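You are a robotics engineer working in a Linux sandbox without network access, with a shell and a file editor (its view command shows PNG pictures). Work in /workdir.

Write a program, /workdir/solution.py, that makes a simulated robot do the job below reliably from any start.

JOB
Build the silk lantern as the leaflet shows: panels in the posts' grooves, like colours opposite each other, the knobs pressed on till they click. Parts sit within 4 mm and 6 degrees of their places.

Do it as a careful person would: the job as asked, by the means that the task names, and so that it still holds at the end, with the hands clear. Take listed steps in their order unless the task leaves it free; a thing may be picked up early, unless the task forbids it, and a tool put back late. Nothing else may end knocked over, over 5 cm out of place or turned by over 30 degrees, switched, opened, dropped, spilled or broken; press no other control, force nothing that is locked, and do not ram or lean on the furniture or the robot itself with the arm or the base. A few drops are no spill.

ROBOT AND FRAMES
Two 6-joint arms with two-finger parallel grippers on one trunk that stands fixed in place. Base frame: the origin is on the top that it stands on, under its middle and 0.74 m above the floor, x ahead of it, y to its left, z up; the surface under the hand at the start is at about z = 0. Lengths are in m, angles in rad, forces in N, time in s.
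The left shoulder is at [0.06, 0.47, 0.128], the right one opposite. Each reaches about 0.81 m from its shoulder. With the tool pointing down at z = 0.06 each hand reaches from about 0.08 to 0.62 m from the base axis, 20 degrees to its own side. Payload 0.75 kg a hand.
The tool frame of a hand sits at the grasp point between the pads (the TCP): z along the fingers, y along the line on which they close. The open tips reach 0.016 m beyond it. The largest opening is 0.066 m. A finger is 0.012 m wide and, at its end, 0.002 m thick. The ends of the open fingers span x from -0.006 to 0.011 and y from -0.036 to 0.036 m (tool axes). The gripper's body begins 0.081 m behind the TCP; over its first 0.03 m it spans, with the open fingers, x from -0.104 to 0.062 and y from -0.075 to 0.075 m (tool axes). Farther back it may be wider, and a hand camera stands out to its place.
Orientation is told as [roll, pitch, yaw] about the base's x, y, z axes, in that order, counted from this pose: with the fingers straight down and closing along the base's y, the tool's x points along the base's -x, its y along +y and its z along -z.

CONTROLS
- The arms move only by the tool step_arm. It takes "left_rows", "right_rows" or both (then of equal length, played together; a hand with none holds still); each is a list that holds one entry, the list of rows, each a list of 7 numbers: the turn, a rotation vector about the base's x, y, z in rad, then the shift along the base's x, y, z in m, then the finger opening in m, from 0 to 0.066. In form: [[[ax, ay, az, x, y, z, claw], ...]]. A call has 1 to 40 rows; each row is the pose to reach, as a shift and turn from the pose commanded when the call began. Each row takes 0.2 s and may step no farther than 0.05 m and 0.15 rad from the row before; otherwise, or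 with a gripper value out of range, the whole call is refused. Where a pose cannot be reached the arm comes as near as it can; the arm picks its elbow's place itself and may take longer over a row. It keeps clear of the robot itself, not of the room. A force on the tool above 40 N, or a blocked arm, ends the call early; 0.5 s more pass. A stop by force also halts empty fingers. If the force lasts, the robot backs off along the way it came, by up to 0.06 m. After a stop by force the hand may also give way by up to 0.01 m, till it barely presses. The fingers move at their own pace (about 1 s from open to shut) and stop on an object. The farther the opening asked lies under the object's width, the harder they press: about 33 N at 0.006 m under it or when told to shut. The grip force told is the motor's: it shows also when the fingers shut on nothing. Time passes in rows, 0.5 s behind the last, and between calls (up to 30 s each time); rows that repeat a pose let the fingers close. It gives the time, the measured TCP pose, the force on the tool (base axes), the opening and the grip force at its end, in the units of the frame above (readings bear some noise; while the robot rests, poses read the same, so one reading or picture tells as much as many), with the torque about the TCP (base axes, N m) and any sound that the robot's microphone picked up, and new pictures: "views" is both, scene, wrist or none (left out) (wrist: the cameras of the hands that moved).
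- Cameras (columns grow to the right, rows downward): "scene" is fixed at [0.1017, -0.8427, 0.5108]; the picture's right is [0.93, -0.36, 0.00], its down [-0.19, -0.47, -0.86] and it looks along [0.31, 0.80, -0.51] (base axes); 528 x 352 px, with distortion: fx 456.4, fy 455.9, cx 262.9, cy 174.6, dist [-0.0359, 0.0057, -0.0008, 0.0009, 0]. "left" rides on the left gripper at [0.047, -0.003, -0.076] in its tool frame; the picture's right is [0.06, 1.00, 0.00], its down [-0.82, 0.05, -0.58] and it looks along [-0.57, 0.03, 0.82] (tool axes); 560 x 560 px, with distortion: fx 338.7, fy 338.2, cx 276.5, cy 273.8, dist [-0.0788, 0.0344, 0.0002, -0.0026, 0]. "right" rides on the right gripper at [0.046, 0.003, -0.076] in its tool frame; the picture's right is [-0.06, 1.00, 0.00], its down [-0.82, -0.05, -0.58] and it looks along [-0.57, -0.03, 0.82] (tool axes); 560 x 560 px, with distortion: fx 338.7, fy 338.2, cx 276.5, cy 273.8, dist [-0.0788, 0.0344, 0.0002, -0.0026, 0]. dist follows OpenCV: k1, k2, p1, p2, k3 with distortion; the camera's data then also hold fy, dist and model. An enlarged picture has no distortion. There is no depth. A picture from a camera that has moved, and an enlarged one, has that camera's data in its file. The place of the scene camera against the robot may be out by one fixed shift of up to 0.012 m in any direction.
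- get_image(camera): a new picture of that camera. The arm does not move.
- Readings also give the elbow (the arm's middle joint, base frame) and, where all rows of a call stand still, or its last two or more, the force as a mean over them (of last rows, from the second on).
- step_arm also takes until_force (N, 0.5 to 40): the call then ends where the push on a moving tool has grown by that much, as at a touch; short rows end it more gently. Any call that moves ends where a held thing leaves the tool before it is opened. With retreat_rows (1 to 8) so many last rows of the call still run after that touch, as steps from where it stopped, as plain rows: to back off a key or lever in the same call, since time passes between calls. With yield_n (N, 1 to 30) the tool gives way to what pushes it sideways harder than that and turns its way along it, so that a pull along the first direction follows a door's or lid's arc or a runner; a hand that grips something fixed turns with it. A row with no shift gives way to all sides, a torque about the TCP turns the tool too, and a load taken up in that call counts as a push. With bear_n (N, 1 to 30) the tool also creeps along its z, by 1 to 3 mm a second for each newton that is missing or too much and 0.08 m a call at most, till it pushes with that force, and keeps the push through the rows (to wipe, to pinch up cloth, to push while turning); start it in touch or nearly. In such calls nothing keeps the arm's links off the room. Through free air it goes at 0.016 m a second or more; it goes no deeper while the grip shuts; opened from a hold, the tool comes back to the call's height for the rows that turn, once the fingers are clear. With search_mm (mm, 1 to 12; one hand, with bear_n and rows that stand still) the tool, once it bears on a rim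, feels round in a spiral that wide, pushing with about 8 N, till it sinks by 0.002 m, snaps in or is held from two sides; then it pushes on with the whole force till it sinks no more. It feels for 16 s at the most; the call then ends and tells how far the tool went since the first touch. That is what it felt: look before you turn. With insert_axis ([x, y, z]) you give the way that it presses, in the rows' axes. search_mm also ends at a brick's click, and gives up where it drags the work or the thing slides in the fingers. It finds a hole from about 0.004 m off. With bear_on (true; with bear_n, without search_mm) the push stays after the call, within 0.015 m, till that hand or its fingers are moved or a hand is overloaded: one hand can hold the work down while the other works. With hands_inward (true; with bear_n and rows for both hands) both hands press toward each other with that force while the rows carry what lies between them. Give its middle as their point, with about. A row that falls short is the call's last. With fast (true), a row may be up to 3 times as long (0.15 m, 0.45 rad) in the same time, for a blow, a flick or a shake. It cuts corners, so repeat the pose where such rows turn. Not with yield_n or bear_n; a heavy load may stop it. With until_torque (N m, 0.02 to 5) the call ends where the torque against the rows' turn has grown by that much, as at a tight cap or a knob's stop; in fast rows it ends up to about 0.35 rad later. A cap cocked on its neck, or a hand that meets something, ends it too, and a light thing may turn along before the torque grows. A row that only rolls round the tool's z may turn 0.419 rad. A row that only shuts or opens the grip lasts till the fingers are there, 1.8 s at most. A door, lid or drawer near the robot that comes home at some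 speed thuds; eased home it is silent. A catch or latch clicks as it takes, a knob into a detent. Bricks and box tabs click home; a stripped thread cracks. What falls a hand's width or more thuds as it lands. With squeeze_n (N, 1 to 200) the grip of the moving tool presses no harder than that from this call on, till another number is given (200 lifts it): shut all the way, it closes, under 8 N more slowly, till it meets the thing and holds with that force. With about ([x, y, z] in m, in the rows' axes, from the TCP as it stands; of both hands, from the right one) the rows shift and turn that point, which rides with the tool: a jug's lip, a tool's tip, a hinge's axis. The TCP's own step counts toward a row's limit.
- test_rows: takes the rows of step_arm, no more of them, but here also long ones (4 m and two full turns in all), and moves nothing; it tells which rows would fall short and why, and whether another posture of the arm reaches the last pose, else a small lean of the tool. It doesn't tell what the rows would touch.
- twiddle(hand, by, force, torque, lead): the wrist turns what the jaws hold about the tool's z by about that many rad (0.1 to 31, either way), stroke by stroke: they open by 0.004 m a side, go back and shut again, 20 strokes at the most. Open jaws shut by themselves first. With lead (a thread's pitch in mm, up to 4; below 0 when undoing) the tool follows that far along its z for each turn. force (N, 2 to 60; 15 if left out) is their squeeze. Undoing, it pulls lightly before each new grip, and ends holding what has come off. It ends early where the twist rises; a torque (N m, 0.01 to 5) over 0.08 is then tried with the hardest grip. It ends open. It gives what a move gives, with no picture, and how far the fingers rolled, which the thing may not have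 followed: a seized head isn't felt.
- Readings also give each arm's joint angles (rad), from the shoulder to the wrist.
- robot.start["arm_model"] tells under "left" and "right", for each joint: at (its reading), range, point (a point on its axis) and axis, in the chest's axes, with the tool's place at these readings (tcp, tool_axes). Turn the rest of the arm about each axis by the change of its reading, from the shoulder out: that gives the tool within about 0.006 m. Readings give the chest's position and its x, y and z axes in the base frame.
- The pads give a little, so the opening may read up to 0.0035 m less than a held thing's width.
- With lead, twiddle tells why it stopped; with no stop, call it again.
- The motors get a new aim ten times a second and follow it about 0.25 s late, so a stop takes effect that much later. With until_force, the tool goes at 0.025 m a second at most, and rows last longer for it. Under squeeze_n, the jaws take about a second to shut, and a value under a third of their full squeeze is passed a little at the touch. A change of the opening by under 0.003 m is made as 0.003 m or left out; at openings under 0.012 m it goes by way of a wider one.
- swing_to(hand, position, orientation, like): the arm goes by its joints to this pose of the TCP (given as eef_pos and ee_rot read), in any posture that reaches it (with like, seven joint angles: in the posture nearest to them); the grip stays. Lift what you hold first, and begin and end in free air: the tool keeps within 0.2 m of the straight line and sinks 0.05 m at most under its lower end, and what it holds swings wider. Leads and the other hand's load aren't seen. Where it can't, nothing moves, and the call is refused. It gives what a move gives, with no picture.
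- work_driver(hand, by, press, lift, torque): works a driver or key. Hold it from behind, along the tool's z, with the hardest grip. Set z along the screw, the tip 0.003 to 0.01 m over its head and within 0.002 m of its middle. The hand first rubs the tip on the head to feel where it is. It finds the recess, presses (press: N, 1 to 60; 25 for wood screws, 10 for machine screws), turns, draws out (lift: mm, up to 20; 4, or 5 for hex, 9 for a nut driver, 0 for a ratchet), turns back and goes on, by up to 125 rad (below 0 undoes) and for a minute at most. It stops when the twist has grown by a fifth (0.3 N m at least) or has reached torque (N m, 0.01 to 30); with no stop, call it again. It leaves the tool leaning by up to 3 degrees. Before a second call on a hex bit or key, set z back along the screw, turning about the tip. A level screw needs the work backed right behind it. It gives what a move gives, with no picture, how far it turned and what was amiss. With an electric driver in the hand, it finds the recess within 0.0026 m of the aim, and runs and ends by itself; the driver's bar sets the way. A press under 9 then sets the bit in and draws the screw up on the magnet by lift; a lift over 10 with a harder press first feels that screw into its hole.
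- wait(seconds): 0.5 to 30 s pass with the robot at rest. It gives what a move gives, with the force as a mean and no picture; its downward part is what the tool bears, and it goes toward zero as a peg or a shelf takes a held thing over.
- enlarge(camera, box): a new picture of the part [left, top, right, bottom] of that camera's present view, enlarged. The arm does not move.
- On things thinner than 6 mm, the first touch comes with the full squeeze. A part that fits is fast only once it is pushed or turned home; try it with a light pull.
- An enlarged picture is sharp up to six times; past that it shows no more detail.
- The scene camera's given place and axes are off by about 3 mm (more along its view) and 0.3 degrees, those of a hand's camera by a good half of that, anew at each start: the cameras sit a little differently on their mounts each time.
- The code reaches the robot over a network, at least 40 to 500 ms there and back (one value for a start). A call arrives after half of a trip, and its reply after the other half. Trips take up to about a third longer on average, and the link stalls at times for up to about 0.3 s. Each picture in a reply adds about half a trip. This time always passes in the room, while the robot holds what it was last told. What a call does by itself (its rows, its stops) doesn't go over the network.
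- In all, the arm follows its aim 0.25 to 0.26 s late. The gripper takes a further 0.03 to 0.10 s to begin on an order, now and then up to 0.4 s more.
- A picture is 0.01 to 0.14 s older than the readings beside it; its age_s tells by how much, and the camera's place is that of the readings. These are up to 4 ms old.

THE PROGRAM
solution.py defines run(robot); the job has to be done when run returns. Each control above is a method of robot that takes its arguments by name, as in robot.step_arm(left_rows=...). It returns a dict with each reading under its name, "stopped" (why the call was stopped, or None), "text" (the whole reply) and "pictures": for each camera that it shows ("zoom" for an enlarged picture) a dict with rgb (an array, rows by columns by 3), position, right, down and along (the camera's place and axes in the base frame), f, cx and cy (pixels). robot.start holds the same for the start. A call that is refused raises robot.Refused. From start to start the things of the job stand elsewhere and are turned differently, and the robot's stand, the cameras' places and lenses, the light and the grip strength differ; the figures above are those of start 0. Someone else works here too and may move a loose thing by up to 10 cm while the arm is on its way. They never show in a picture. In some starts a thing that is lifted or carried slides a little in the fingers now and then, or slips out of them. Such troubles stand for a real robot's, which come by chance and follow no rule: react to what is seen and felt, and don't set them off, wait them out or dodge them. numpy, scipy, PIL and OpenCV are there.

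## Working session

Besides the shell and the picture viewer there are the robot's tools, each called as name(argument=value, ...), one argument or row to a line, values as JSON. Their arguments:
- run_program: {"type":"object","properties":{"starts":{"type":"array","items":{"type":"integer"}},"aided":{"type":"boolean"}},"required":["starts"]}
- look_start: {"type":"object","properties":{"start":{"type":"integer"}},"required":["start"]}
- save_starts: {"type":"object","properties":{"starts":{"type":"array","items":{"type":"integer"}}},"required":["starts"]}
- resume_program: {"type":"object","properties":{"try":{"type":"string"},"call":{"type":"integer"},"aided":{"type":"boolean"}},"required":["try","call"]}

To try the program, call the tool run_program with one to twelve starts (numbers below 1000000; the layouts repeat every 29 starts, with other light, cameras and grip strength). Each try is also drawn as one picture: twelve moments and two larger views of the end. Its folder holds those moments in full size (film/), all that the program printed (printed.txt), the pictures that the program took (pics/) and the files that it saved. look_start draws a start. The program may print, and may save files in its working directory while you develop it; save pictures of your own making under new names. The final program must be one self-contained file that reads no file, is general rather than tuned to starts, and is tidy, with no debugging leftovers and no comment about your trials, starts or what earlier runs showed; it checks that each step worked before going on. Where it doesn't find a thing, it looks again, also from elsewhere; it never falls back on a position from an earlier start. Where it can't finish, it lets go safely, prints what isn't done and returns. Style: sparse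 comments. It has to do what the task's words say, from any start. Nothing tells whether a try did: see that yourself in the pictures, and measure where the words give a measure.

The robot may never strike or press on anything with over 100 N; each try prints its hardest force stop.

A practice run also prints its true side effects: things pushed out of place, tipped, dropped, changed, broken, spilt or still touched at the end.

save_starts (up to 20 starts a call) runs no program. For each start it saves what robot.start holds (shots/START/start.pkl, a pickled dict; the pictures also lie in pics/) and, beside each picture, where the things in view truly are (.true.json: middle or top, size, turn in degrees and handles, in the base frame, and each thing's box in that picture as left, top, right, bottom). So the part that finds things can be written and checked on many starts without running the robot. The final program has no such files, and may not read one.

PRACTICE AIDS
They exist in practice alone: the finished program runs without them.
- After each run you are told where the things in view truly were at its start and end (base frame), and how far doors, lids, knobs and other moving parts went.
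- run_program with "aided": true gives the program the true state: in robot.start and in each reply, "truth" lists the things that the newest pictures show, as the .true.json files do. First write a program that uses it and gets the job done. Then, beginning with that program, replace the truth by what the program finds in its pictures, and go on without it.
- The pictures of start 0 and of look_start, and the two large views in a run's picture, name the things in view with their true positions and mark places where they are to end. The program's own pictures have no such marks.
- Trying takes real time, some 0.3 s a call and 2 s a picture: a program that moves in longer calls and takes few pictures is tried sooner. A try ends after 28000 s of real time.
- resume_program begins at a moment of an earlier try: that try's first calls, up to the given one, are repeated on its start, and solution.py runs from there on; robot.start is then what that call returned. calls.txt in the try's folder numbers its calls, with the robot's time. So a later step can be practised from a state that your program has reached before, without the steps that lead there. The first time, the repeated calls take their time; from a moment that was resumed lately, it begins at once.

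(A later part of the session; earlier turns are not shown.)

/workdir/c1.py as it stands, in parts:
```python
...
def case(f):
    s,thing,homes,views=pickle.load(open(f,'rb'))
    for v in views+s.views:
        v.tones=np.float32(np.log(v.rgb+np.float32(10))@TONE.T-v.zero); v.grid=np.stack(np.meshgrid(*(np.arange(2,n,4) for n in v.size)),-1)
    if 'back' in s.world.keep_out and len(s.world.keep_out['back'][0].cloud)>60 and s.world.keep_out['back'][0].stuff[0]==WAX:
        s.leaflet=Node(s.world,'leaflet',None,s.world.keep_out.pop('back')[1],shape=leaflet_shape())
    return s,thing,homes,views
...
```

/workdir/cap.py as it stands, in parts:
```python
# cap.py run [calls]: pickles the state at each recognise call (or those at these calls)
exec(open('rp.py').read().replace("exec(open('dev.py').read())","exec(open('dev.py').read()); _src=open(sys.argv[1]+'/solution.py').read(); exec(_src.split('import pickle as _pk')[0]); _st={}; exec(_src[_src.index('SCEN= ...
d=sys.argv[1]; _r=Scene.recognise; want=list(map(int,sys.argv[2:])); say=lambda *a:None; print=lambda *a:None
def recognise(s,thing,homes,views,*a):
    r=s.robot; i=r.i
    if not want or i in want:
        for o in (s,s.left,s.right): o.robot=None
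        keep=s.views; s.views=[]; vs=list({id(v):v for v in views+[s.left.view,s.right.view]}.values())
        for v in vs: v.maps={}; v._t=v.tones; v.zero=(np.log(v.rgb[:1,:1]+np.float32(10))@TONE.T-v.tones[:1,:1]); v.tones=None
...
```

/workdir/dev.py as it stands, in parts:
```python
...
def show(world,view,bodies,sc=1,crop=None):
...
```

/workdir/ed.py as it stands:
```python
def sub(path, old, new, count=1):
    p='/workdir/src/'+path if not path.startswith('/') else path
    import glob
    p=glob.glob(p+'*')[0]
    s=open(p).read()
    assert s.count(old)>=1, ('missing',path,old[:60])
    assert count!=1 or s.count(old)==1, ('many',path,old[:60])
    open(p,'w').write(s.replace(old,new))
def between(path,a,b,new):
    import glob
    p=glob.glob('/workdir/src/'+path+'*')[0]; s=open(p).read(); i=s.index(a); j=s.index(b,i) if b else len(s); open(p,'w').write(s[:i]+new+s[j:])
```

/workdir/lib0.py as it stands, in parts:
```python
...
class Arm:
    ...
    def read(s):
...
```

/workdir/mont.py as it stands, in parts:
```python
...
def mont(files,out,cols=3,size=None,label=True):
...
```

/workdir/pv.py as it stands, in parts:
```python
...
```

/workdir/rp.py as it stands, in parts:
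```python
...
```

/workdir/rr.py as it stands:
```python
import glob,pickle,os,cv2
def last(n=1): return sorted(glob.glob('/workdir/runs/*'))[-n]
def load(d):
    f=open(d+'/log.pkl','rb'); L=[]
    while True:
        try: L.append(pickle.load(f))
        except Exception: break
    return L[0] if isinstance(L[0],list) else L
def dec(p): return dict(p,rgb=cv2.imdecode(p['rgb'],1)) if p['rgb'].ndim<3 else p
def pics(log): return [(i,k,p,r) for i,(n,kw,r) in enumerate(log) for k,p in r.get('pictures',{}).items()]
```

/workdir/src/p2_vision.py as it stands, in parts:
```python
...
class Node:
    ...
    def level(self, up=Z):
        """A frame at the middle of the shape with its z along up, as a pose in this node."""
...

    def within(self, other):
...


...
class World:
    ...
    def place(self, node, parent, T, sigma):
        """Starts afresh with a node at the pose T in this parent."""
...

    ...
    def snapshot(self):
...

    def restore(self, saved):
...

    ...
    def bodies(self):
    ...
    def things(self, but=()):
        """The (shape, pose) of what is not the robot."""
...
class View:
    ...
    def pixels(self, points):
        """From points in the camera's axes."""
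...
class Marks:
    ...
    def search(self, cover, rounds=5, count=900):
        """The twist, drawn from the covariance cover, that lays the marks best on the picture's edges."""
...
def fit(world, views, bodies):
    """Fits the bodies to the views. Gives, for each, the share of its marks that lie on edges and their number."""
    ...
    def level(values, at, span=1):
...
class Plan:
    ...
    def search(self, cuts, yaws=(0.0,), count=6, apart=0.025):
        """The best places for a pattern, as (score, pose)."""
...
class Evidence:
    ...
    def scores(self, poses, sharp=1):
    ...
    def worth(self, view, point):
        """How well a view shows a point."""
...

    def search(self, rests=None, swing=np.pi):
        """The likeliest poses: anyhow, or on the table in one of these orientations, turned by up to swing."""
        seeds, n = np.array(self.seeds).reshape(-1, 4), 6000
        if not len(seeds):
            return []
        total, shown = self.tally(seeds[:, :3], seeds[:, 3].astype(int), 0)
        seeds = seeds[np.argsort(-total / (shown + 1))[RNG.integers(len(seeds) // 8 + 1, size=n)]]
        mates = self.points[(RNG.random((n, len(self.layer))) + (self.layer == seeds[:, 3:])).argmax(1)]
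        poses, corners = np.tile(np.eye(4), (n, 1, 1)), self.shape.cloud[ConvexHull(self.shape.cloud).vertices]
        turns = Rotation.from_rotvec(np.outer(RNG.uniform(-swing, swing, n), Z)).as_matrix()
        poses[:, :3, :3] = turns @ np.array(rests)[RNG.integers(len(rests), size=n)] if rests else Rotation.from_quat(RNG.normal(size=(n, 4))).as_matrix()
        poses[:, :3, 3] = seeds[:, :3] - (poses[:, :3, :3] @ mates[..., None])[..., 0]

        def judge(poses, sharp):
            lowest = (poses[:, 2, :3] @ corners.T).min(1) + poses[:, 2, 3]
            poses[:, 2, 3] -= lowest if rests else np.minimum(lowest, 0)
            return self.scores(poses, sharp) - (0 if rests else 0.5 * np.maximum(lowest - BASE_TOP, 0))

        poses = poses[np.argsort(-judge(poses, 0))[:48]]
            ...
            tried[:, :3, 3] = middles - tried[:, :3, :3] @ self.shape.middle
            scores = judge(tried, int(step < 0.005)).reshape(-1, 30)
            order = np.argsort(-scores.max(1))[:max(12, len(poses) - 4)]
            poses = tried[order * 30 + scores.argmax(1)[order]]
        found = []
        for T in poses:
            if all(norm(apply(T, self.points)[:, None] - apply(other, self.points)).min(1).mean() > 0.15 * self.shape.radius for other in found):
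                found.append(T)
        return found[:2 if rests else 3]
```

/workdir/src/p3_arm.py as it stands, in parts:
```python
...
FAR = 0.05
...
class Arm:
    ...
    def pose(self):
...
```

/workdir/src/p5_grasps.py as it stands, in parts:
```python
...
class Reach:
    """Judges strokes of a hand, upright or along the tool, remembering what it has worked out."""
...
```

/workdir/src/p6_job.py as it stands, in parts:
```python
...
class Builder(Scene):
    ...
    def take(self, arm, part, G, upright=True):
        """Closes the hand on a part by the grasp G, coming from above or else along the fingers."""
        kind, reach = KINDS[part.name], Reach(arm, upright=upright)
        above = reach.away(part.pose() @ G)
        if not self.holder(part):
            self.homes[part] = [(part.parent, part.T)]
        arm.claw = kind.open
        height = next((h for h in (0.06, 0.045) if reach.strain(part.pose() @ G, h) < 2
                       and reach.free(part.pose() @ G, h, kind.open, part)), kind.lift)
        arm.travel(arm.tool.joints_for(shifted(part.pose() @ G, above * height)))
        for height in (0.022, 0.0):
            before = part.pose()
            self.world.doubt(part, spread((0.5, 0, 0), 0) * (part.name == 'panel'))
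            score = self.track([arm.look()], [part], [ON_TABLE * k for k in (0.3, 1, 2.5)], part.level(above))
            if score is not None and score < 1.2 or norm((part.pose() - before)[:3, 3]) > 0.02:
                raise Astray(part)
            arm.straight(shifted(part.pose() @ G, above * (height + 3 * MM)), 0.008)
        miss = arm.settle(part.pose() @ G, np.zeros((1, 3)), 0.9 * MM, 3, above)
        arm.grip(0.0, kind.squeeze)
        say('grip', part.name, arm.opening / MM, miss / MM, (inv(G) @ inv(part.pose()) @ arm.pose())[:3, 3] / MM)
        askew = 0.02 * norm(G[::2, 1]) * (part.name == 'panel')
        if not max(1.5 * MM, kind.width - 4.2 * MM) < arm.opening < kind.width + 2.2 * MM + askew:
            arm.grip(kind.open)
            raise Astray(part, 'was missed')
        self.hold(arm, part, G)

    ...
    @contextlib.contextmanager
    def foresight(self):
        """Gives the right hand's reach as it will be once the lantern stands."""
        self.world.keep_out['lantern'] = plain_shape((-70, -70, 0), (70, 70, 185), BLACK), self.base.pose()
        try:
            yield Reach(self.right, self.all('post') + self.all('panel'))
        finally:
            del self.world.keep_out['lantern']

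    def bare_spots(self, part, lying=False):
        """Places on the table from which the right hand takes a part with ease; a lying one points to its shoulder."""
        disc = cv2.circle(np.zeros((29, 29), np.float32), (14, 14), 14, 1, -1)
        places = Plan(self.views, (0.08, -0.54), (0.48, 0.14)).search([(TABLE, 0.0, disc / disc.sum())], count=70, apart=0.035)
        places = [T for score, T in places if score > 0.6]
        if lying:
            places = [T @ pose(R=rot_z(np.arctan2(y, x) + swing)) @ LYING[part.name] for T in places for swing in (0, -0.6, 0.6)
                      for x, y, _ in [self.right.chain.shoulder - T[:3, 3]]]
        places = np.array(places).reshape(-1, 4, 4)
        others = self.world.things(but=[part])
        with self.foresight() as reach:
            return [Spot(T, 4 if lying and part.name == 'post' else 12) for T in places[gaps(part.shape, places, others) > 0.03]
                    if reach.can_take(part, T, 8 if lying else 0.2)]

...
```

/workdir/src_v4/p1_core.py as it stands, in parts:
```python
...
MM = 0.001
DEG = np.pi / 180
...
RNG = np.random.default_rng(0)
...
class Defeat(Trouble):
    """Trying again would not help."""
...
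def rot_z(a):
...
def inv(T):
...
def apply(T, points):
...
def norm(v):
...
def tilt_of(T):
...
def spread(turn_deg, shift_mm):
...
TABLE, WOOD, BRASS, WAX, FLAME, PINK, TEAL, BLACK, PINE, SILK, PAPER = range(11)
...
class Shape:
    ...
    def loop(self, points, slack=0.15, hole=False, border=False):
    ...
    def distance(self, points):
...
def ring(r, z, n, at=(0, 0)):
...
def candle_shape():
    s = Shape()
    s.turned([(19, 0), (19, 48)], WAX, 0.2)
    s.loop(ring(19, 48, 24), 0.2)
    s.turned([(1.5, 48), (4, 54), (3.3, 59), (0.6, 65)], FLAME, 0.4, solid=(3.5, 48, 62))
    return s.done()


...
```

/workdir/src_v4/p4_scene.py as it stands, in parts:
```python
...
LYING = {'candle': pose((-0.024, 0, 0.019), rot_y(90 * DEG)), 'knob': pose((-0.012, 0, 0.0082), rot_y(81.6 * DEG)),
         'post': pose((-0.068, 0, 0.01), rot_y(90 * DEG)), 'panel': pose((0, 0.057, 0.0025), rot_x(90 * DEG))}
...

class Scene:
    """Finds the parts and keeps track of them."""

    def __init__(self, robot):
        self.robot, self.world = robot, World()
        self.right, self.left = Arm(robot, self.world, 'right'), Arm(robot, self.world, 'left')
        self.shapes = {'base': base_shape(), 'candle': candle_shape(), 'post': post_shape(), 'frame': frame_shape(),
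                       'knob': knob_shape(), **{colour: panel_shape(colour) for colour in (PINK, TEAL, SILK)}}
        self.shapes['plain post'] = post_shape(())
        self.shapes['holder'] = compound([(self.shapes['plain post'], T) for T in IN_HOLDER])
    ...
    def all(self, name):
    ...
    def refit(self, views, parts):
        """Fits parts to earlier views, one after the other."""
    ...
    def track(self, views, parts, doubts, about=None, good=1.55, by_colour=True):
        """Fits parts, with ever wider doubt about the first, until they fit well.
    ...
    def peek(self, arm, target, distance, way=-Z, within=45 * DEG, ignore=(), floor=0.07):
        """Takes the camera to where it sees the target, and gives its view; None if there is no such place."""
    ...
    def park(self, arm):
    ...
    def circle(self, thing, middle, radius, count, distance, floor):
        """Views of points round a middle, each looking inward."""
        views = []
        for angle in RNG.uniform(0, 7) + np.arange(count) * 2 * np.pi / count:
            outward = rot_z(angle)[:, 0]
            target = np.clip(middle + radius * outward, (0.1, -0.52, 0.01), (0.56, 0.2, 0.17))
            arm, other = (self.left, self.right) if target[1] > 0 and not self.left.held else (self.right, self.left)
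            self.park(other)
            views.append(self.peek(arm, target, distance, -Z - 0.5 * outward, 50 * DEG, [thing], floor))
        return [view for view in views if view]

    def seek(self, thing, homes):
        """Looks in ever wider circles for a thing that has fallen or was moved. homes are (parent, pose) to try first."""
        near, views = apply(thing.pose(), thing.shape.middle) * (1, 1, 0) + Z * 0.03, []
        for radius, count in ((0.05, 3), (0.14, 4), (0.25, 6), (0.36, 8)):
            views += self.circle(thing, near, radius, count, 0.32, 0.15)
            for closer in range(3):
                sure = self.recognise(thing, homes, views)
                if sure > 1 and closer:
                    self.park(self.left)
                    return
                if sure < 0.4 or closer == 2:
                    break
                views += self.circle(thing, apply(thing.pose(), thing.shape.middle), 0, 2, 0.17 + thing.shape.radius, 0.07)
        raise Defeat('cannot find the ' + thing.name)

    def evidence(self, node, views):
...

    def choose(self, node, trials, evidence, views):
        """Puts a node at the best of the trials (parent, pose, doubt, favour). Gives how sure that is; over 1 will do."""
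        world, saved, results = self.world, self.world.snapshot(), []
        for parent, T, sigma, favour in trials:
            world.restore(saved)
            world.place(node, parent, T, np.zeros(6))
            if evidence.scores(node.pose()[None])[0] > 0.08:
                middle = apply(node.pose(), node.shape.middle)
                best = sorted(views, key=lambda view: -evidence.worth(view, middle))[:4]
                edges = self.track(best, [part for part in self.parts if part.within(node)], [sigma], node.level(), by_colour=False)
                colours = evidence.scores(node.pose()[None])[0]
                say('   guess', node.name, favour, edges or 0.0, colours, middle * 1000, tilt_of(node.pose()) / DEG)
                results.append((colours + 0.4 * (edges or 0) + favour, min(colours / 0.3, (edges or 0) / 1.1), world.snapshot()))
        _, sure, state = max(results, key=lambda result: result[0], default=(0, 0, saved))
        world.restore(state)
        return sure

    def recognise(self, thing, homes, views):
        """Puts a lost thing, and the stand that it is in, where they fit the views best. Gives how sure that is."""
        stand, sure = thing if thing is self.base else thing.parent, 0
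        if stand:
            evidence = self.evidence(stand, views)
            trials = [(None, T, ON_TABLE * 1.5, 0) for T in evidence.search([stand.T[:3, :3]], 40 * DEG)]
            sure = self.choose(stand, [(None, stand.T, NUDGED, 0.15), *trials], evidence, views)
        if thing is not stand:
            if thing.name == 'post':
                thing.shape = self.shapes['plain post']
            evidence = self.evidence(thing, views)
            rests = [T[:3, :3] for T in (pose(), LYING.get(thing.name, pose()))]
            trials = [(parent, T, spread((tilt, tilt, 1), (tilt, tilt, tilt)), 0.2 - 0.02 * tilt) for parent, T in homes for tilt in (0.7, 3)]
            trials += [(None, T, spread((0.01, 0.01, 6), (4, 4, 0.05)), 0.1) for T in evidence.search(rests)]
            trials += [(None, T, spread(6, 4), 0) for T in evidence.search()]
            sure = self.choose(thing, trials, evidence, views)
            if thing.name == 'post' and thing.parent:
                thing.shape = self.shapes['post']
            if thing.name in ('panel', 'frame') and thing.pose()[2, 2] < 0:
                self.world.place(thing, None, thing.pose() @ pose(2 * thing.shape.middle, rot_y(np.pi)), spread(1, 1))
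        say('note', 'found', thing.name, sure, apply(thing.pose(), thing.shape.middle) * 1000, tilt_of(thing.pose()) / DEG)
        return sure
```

```bash
cd /workdir && (OMP_NUM_THREADS=1 nohup python cap.py runs/045_start109 136 364 368 467 471 968 972 1079 1083 1101 1105 1172 1176 >/dev/null 2>&1 &) ; python - <<'EOF'
exec(open('ed.py').read())
sub('p4','''class Scene:
    """Finds the parts''','''def unrest(shape, T, others):
    """How far a thing at T is from resting on the table and the others: sunk in, or short of support on some side."""
    mine, theirs = apply(T, shape.cloud), np.concatenate([apply(S, other.cloud) for other, S in others])
    gap = np.min([mine[:, 2]] + [other.distance(apply(inv(S), mine)) for other, S in others], axis=0)
    gap = np.r_[gap, shape.distance(apply(inv(T), theirs))]
    beyond = (np.r_[mine, theirs] - apply(T, shape.middle)) @ ring(1, 0, 16).T > -4 * MM
    return max(-gap.min(), np.where(beyond, gap[:, None], FAR).min(0).max())


class Scene:
    """Finds the parts''')
sub('p4','''            views.append(self.peek(arm, target, distance, -Z - 0.5 * outward, 50 * DEG, [thing], floor))
        return [view for view in views if view]
''','''            view = self.peek(arm, target, distance, -Z - 0.5 * outward, 50 * DEG, [thing], floor)
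            if view:
                fit(self.world, [view], [part for part in self.parts if not part.within(thing.parent or thing)
                                         and part.shape.radius > 0.04 and not isinstance(part.parent, ToolNode)])
                views.append(view)
        return views
''')
between('p4','''            for closer in range(3):''','''        raise Defeat('cannot find''','''            for closer in range(4):
                sure = self.recognise(thing, homes, views)
                if closer and sure > 1.4 - 0.15 * closer:
                    self.park(self.left)
                    return
                if sure < 0.4 or closer == 3:
                    break
                views += self.circle(thing, apply(thing.pose(), thing.shape.middle), 0, 2, 0.17 + thing.shape.radius, 0.07)
''')
sub('p4','''                say('   guess', node.name, favour, edges or 0.0, colours, middle * 1000, tilt_of(node.pose()) / DEG)
''','''                if not parent:
                    favour -= 25 * np.clip(unrest(node.shape, node.pose(), others) - 3 * MM, 0, 0.012)
                say('   guess', node.name, favour, edges or 0.0, colours, apply(node.pose(), node.shape.middle) * 1000, node.pose()[:3, 2])
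''')
sub('p4','''        world, saved, results = self.world, self.world.snapshot(), []
        for parent''','''        world, saved, results = self.world, self.world.snapshot(), []
        others = world.things(but=[part for part in world.bodies() if part.within(node)])
        for parent''')
between('p4','''            rests = [T[:3, :3] for T in (pose(), LYING''','''            sure = self.choose(thing, trials''','''            rests, small = evidence.search(np.eye(3)), thing.name == 'knob'
            if thing.name in LYING:
                lying = LYING[thing.name]
                rests += [T @ inv(lying) @ pose(R=rot_z(angle * DEG)) @ lying for T in evidence.search(lying[:3, :3])
                          for angle in range(0, 360, 45 if small else 90)]
            trials = [(parent, T, spread((tilt, tilt, 1), (tilt, tilt, tilt)), 0.1 + 0.1 * bool(parent) - 0.02 * tilt)
                      for parent, T in homes for tilt in (0.7, 3)]
            trials += [(None, T, spread((3, 3, 20), (3, 3, 0.7)) if small else spread((0.01, 0.01, 6), (4, 4, 0.05)), 0.1) for T in rests]
            trials += [(None, T, spread(6, 4), 0) for T in evidence.search()]
''')
sub('p4','evidence.search([stand.T[:3, :3]], 40 * DEG)','evidence.search(stand.T[:3, :3], 40 * DEG)')
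sub('p2','''    def search(self, rests=None, swing=np.pi):
        """The likeliest poses: anyhow, or on the table in one of these orientations, turned by up to swing."""
        seeds, n = np.array(self.seeds).reshape(-1, 4), 6000
''','''    def search(self, rest=None, swing=np.pi):
        """The likeliest poses: anyhow, or on the table in the orientation rest, turned by up to swing."""
        seeds, n, rests = np.array(self.seeds).reshape(-1, 4), 6000, rest is not None
''')
sub('p2','turns @ np.array(rests)[RNG.integers(len(rests), size=n)] if rests else','turns @ rest if rests else')
sub('p6','''    def foresight(self):
        """Gives the right hand's reach as it will be once the lantern stands."""''','''    def foresight(self, part):
        """Gives the right hand's reach as it will be once it is this part's turn."""''')
sub('p6',"yield Reach(self.right, self.all('post') + self.all('panel'))","yield Reach(self.right, self.all('post') + self.all('panel') if part.name in ('knob', 'frame') else ())")
sub('p6',"self.foresight()","self.foresight(part)",2)
sub('p6',"kind.width + 2.2 * MM + askew","kind.width + 1.2 * MM + askew")
sub('p1',"    s.loop(ring(19, 48, 24), 0.2)\n","    for z in (0, 48):\n        s.loop(ring(19, z, 24), 0.2)\n")
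EOF
cat > c3.py <<'EOF'
exec(open('c1.py').read())
V='-v' in sys.argv
def say(*a):
    if V and a[0].strip()=='guess': print('  ',*[np.round(x,2) if not isinstance(x,str) else x for x in a[2:]])
for f in sorted(sum((glob.glob('cases/*%s*'%a) for a in sys.argv[1:]),[])):
    s,thing,homes,views=case(f); t=time.time()
    if thing.name=='panel' and f<'cases/029':
        for p in s.all('panel'): p.shape=s.shapes[PINK if p is thing or p is max(s.all('panel'),key=lambda p:p.pose()[1,3]) else TEAL]
    sure=s.recognise(thing,homes,views); T=thing.pose()
    print(f[6:-4],len(views),'%.2f'%sure,(apply(T,thing.shape.middle)*1000).round(),T[:3,1 if thing.name=='panel' else 2].round(2),'%.0fs'%(time.time()-t),flush=True)
EOF
OMP_NUM_THREADS=1 python c3.py 044_100 045_106 045_110 045_109_0
```

```text
044_100_0224_panel 3 1.50 [518. -56.  27.] [ 0.05  0.34 -0.94] 6s
044_100_0228_panel 5 1.31 [527. -60.   2.] [-0. -0.  1.] 8s
044_100_0279_panel 3 1.28 [ 166. -204.   46.] [-0.89  0.46 -0.  ] 3s
044_100_0283_panel 5 1.16 [ 166. -204.   47.] [-0.89  0.46 -0.  ] 4s
044_100_0334_panel 3 1.22 [298.  28.   2.] [-0. -0.  1.] 7s
044_100_0340_panel 5 1.56 [298.  19.  19.] [ 0.11 -0.12  0.99] 6s
045_106_0085_candle 5 0.79 [ 301. -206.   39.] [0. 0. 1.] 6s
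045_106_0089_candle 7 0.77 [ 301. -206.   39.] [0. 0. 1.] 12s
045_106_0115_candle 3 1.44 [146. -95.  19.] [ 0.22  0.97 -0.  ] 4s
045_106_0119_candle 5 1.52 [146. -96.  19.] [ 0.21  0.98 -0.  ] 5s
045_109_0056_candle 3 0.95 [ 374. -252.   19.] [-0.97 -0.25  0.  ] 4s
045_109_0060_candle 5 1.37 [ 373. -252.   19.] [-0.97 -0.25  0.  ] 5s
045_109_0118_candle 31 1.41 [ 374. -252.   19.] [-0.97 -0.25  0.  ] 22s
045_110_0062_candle 3 1.48 [ 474. -269.   19.] [-1.    0.04 -0.  ] 5s
045_110_0066_candle 5 1.44 [ 473. -269.   19.] [-1.    0.04 -0.  ] 9s
```

```bash
cd /workdir && OMP_NUM_THREADS=1 python c3.py -v 106_0089 100_0228 100_0334 | sed 's/  */ /g'; rm -f v/a.png; python pv.py 044_start100 5 280 218 220 224 226 228
```

```text
 0.1 0.29 0.6 [518.28 -79.96 57. ] [0. 0. 1.]
 0.1 0.3 0.59 [523.64 -54.99 57. ] [0. 0. 1.]
 0.05 1.1 0.55 [520.38 -52.61 2.5 ] [-0. 1. 0.]
 0.05 1.43 0.57 [527.42 -59.87 2.5 ] [-1. -0.01 -0. ]
 0.05 1.11 0.5 [520.36 -52.52 2.5 ] [ 0. -1. -0.]
 0.05 1.45 0.55 [527.33 -60.02 2.5 ] [1. 0.01 0. ]
 -0.19 1.1 0.65 [526.59 -43.72 15.84] [-0.98 -0.08 0.18]
 -0.17 0.81 0.65 [525.4 -53.06 42.49] [-0.93 0.16 -0.33]
 -0.3 0.32 0.65 [519.03 -44.28 59.24] [-0.24 0.59 -0.77]
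044_100_0228_panel 5 1.30 [527. -60. 2.] [-0. -0. 1.] 10s
 0.1 0.68 0.43 [316.04 -0.33 57. ] [0. 0. 1.]
 0.1 0.75 0.42 [298.36 -5.78 57. ] [0. 0. 1.]
 0.05 1.43 0.44 [297.12 31.61 2.48] [0.97 0.22 0. ]
 0.05 1.38 0.25 [304.23 27.75 2.5 ] [-0.2 0.98 -0. ]
 0.05 1.41 0.31 [296.95 30.84 2.48] [-0.98 -0.22 -0. ]
 0.05 1.41 0.38 [304.03 31.63 2.5 ] [ 0.21 -0.98 0. ]
 0.0 0.69 0.5 [309.19 -14.59 59.18] [-0.06 0.02 -1. ]
 -0.07 1.82 0.47 [296.41 18.45 17.91] [ 0.97 0.23 -0.06]
 -0.3 0.93 0.46 [303.52 15.74 48.52] [ 0.56 0.22 -0.8 ]
044_100_0334_panel 3 1.56 [296. 18. 18.] [-0.11 0.18 -0.98] 5s
 0.15 1.33 0.79 [ 301.23 -206.17 14.77] [0. 0. 1.]
 0.0 1.33 0.79 [ 301.32 -206.47 15.06] [0. 0. 1.]
 0.19 0.65 0.65 [ 301.23 -206.17 38.77] [0. 0. 1.]
 0.14 0.73 0.65 [ 301.23 -206.17 38.77] [0. 0. 1.]
 -0.09 0.79 0.69 [ 301.48 -202.12 31. ] [0. 0. 1.]
 -0.18 0.94 0.59 [ 303.76 -204.61 19. ] [-0.6 -0.8 0. ]
 -0.18 1.0 0.18 [ 313.57 -203.25 19. ] [ 0.8 -0.6 0. ]
 -0.18 1.0 0.44 [ 312.21 -193.45 19. ] [0.6 0.8 0. ]
 -0.18 1.05 0.31 [ 299.44 -192.37 19.01] [-0.98 0.2 0. ]
 -0.3 0.79 0.78 [ 304.09 -200.48 31.29] [-0.03 0.02 -1. ]
 -0.29 1.58 0.72 [ 301.74 -203.46 40.5 ] [-0.45 -0.67 -0.59]
 -0.3 0.91 0.77 [ 308.52 -195.52 30.64] [ 0.15 0.26 -0.95]
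045_106_0089_candle 7 0.59 [ 301. -206. 39.] [0. 0. 1.] 10s
```

View /workdir/v/a.png

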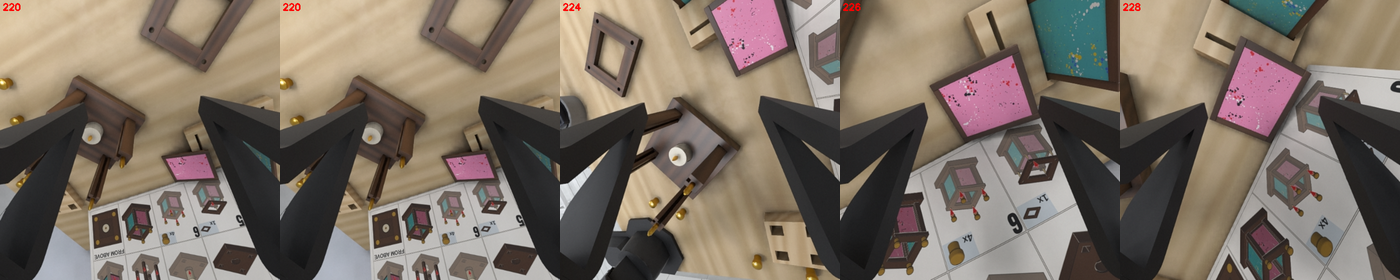

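```bash
cd /workdir && python - <<'EOF'
exec(open('ed.py').read())
between('p4','    def choose(self, node','    def recognise(self','''    def choose(self, node, trials, evidence, views, freely=0):
        """Puts a node at the best of the trials (parent, pose, doubt, favour). Gives how sure that is; over 1 will do.

        The best so far is then tried again freely, so many times.
        """
        world, saved = self.world, self.world.snapshot()
        others = world.things(but=[part for part in world.bodies() if part.within(node)])
        best = -9, 0, saved, None
        for trial in trials + [None] * freely:
            parent, T, sigma, favour = trial or (None, best[3], spread(9, 0.15 * node.shape.radius / MM), 0)
            if T is None:
                break
            world.restore(saved)
            world.place(node, parent, T, np.zeros(6))
            if evidence.scores(node.pose()[None])[0] < 0.08:
                continue
            middle = apply(node.pose(), node.shape.middle)
            clearest = sorted(views, key=lambda view: -evidence.worth(view, middle))[:4]
            edges = self.track(clearest, [part for part in self.parts if part.within(node)], [sigma], node.level(), by_colour=False) or 0
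            colours = evidence.scores(node.pose()[None])[0]
            if not parent and norm(middle[:2] - self.base.pose()[:2, 3]) > 0.025:
                favour -= 20 * np.clip(unrest(node.shape, node.pose(), others) - 4 * MM, 0, 0.012)
            say('   guess', node.name, favour, edges, colours, apply(node.pose(), node.shape.middle) * 1000, node.pose()[:3, 2])
            if colours + 0.5 * edges + favour > best[0]:
                best = colours + 0.5 * edges + favour, min(colours / 0.3, edges / 1.1), world.snapshot(), node.pose()
        world.restore(best[2])
        return best[1]

''')
sub('p4','sure = self.choose(thing, trials, evidence, views)','sure = self.choose(thing, trials, evidence, views, 4)')
EOF
OMP_NUM_THREADS=1 python c3.py 044_10 045_106_0089 045_107 045_109_0[1-9] 045_109_1; grep -h "note found" runs/044_start101/say.txt | cut -d' ' -f1,6- | head -8 | tr '\n' '|'
```

```text
044_100_0224_panel 3 1.52 [517. -55.  28.] [ 0.06  0.36 -0.93] 4s
044_100_0228_panel 5 1.30 [527. -60.   2.] [-0. -0.  1.] 6s
044_100_0279_panel 3 1.28 [ 166. -206.   46.] [-0.89  0.46 -0.01] 4s
044_100_0283_panel 5 1.36 [ 166. -204.   47.] [ 0.89 -0.46  0.  ] 4s
044_100_0334_panel 3 1.54 [296.  18.  18.] [ 0.11 -0.19  0.98] 6s
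044_100_0340_panel 5 1.55 [298.  19.  20.] [ 0.11 -0.12  0.99] 7s
044_101_0219_panel 3 1.50 [ 474. -106.   23.] [ 0.03  0.24 -0.97] 5s
044_101_0223_panel 5 1.46 [ 474. -104.   21.] [ 0.01 -0.26  0.97] 7s
044_101_0349_panel 3 1.67 [ 158. -263.    3.] [0. 0. 1.] 4s
044_101_0353_panel 5 1.67 [ 158. -265.    3.] [0. 0. 1.] 6s
044_101_0393_panel 3 1.57 [248.  98.  14.] [0.03 0.1  0.99] 4s
044_101_0398_panel 5 1.54 [248.  99.  13.] [-0.02 -0.11 -0.99] 6s
044_101_0554_panel 3 1.50 [ 150. -206.    3.] [0. 0. 1.] 5s
044_101_0558_panel 5 1.45 [ 151. -207.   11.] [ 0.   -0.03  1.  ] 6s
045_106_0089_candle 7 0.89 [ 308. -198.   29.] [ 0.37  0.31 -0.88] 11s
045_107_0061_candle 3 1.47 [ 118. -251.   31.] [ 0. -0.  1.] 6s
045_107_0065_candle 5 1.51 [ 118. -251.   31.] [-0. -0.  1.] 5s
045_109_0118_candle 31 1.20 [ 373. -252.   19.] [-0.97 -0.25  0.  ] 16s
219 1.49 [473.86 -106.11 23.03] 76.37|223 1.47 [474.45 -103.37 20.62] 75.35|349 1.68 [158.09 -262.70 2.56] 90.00|353 1.67 [157.56 -265.09 2.57] 90.00|393 1.51 [247.72 97.74 14.05] 86.62|398 1.53 [248.06 99.45 13.05] 86.83|554 1.49 [150.47 -206.36 2.52] 90.00|558 1.44 [151.35 -207.33 11.14] 89.75|
```

```bash
cd /workdir && cat > c4.py <<'EOF'
exec(open('c1.py').read())
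ims=[]
for name in sys.argv[1:]:
    s,thing,homes,views=case(glob.glob('cases/*%s*'%name)[0]); s.recognise(thing,homes,views); print((apply(thing.pose(),thing.shape.middle)*1000).round(1))
    for v in views[-2:]:
        s.refit([v],[thing]); print(v.camera.parent.name,(v.pose()[:3,3]*1000).round(),(apply(thing.pose(),thing.shape.middle)*1000).round(1))
        px=v.pixels(apply(inv(v.pose())@thing.pose(),thing.shape.cloud)); c=px.mean(0).astype(int); h=int(np.ptp(px,axis=0).max()*.56); c=np.clip(c,h,559-h)
        ims.append(show(s.world,v,[thing],3,(c[0]-h,c[1]-h,c[0]+h,c[1]+h)))
mont(ims,'v/a.png',2,600)
EOF
rm -f v/a.png; OMP_NUM_THREADS=1 python c4.py 100_0340
```

```text
[297.9  19.1  19.6]
left [206. -31. 234.] [297.8  19.1  20. ]
left [334.  93. 250.] [297.8  19.2  19.6]
```

View /workdir/v/a.png

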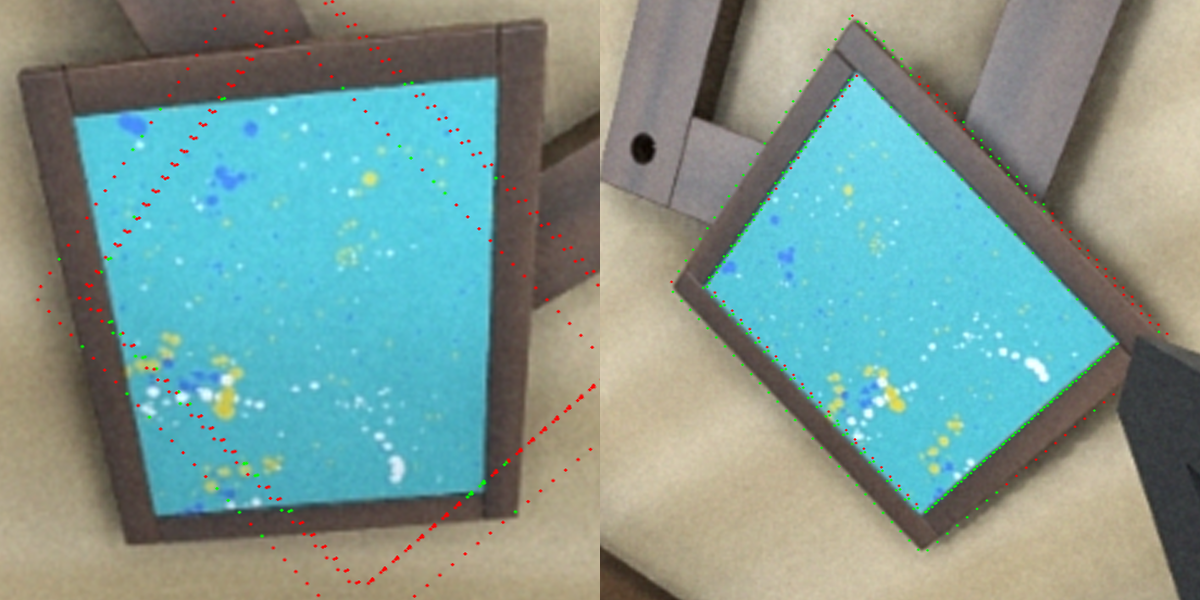

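```bash
cd /workdir && sed -i 's/^    sure=s.recognise/    if f<"cases\/046": s.refit(views,[p for p in s.parts if not p.within(thing.parent or thing) and p.shape.radius>.04 and not isinstance(p.parent,ToolNode)])\n    sure=s.recognise/' c3.py; OMP_NUM_THREADS=1 python c3.py 044_100_02 044_100_03 044_101_0[25] 044_101_039 045_106_008 045_109_0[1-9] 045_109_1
```

```text
044_100_0224_panel 3 1.52 [518. -56.  28.] [ 0.07  0.37 -0.93] 5s
044_100_0228_panel 5 1.30 [527. -60.   2.] [-0. -0.  1.] 8s
044_100_0279_panel 3 1.30 [ 165. -204.   46.] [ 0.89 -0.46  0.01] 4s
044_100_0283_panel 5 1.23 [ 167. -204.   47.] [ 0.89 -0.46  0.01] 5s
044_100_0334_panel 3 1.66 [298.  20.  18.] [ 0.12 -0.18  0.98] 6s
044_100_0340_panel 5 1.57 [299.  20.  18.] [ 0.11 -0.14  0.98] 8s
044_101_0219_panel 3 1.51 [ 473. -103.   22.] [-0.02 -0.24  0.97] 6s
044_101_0223_panel 5 1.49 [ 474. -103.   21.] [-0.01  0.25 -0.97] 8s
044_101_0393_panel 3 1.63 [249.  98.  14.] [-0.04 -0.1  -0.99] 5s
044_101_0398_panel 5 1.53 [247.  99.  13.] [-0.02 -0.11 -0.99] 7s
044_101_0554_panel 3 1.49 [ 150. -206.    3.] [0. 0. 1.] 5s
044_101_0558_panel 5 1.44 [ 151. -208.   11.] [ 0.01 -0.02  1.  ] 6s
045_106_0085_candle 5 0.89 [ 303. -200.   31.] [-0.12 -0.21 -0.97] 8s
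045_106_0089_candle 7 0.85 [ 305. -195.   30.] [ 0.26  0.33 -0.91] 13s
045_109_0118_candle 31 1.20 [ 374. -252.   19.] [-0.97 -0.25 -0.  ] 25s
045_109_0136_candle 5 1.38 [ 375. -252.   19.] [-0.97 -0.24 -0.  ] 7s
```

```bash
cd /workdir && python - <<'EOF'
exec(open('ed.py').read())
sub('p4',"            trials += [(None, T, spread(6, 4), 0) for T in evidence.search()]\n","            trials += [(None, T, spread(6, 4), 0) for T in [thing.pose(), *evidence.search()]]\n")
sub('p2',"found[:2 if rests else 3]","found[:2 if rests else 5]")
EOF
sleep 200; pgrep -af cap.py | cut -c1-40; ls cases | grep 045_109
```

```text
045_109_0056_candle.pkl
045_109_0060_candle.pkl
045_109_0118_candle.pkl
045_109_0136_candle.pkl
```

```bash
cd /workdir && grep -E " note |!!|touch" runs/044_start104/say.txt | cut -d' ' -f1,3- | sed 's/\.\([0-9]\)[0-9]/.\1/g; s/[][]//g; s/note //; s/step_arm stopped in//' | grep -v found | cut -c1-110 | sed -n '8,50p'; rm -f v/a.png; python pv.py 044_start104 4 300 513 518 523 529
```

```text
402 the panel slipped out of the hand
420 push right 158.1 -211.3 204.5 -146.1
424 !!  row 5 (right hand): the force on the tool passed its limit at 42 N (the readings are from after the st
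424 touch right -0.7 0.2 1.9 -0.8 -0.8 5.2
426 !!  row 6 (right hand): the force on the tool passed its limit at 50 N (the readings are from after the st
428 !!  row 12 (right hand): the force on the tool passed its limit at 44 N (the readings are from after the s
442 aside False frame right 0.4 -0.4 0.0 0.0 -1.0
469 push right 164.6 -196.8 136.3 -238.0
475 touch right -0.1 0.4 2.5 -1.4 -1.9 17.8
489 push right 136.0 -238.4 70.2 -192.9
494 !!  row 5 (right hand): the force on the tool passed its limit at 44 N (the readings are from after the st
494 touch right 0.3 0.2 2.6 -0.1 -1.1 1.2
511 scoop right True 73.0 -193.2 0.5 0.8 1 -1 30
515 touch left 0.8 0.6 2.2 -0.2 7.4 7.1
520 !!  row 5 (right hand): the force on the tool passed its limit at 58 N (the readings are from after the st
520 touch right -0.6 0.0 2.6 0.1 -1.8 6.7
522 !!  row 5 (right hand): the force on the tool passed its limit at 46 N (the readings are from after the st
525 scooped 0.0
543 scoop right True 74.5 -192.0 0.5 0.8 1 -1 30
547 touch left 1.1 -0.7 2.4 -0.6 8.0 6.5
553 !!  row 7 (right hand): the force on the tool passed its limit at 49 N (the readings are from after the st
553 touch right -0.2 0.3 2.6 -0.1 -1.4 3.6
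555 !!  row 5 (right hand): the force on the tool passed its limit at 47 N (the readings are from after the st
558 scooped 0.0
577 scoop right True 75.0 -190.8 0.5 0.8 1 -1 30
581 touch left 2.3 -0.3 2.0 -1.0 8.0 5.6
586 !!  row 6 (right hand): the force on the tool passed its limit at 58 N (the readings are from after the st
586 touch right 0.1 0.4 3.0 -0.2 -1.5 2.8
588 !!  row 5 (right hand): the force on the tool passed its limit at 49 N (the readings are from after the st
591 scooped 0.0
615 scoop right True 76.3 -187.6 0.5 0.8 1 -1 30
619 touch left 0.5 -0.5 1.7 -1.4 3.6 2.2
624 !!  row 5 (right hand): the force on the tool passed its limit at 50 N (the readings are from after the st
624 touch right 0.6 -0.9 2.9 0.6 -1.1 4.1
626 !!  row 4 (right hand): the force on the tool passed its limit at 45 N (the readings are from after the st
629 scooped 0.0
654 scoop right True 77.1 -184.2 0.5 0.8 1 -1 30
659 touch left 1.8 1.2 1.8 -1.6 4.9 1.9
664 !!  row 6 (right hand): the force on the tool passed its limit at 52 N (the readings are from after the st
664 touch right -0.4 0.6 3.2 -0.4 -1.6 3.6
666 !!  row 6 (right hand): the force on the tool passed its limit at 48 N (the readings are from after the st
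669 scooped 0.0
690 cannot get hold of the fallen panel
```

View /workdir/v/a.png

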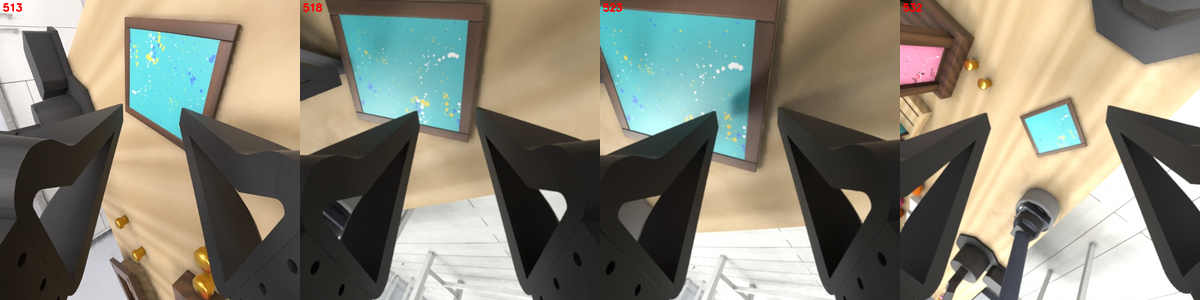

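```bash
cd /workdir && ls && wc -l src/*.py && ps aux | grep -E "cap.py|python" | head
```

```text
a1.py
a10.py
a11.py
a2.py
a3.py
a4.py
a4.txt
a5.py
a6.py
a7.py
a8.py
a9.py
c1.py
c2.py
c3.py
c4.py
cal0.py
cap.py
cases
d1.py
d2.py
d3.py
d4.py
dev.py
devlog.py
e1.py
e2.py
e3.py
e4.py
e5.py
e6.py
e7.py
ed.py
ex1.py
ex2.py
exh.py
exp1.py
f1.py
f2.py
g1.py
g2.py
g3.py
g4.py
kin0.py
lib0.py
mem.py
mk.sh
mont.py
nt.sh
o2.py
ov.py
pat
pat.py
pics
pv.py
res.py
rp.py
rr.py
runs
scen.py
scen_old.py
shots
sl.sh
slips.py
sm.py
snap.py
snaps
solution.py
src
src_v1
src_v2
src_v3
src_v4
st.sh
start0
states
sv.py
t1.py
t2.py
truth.py
v
x1.py
x2.py
   371 src/p1_core.py
   659 src/p2_vision.py
   356 src/p3_arm.py
   334 src/p4_scene.py
   436 src/p5_grasps.py
   627 src/p6_job.py
  2783 total
agent    27401  0.0  0.0   4324  2680 ?        S    22:33   0:00 grep -E cap.py|python
```

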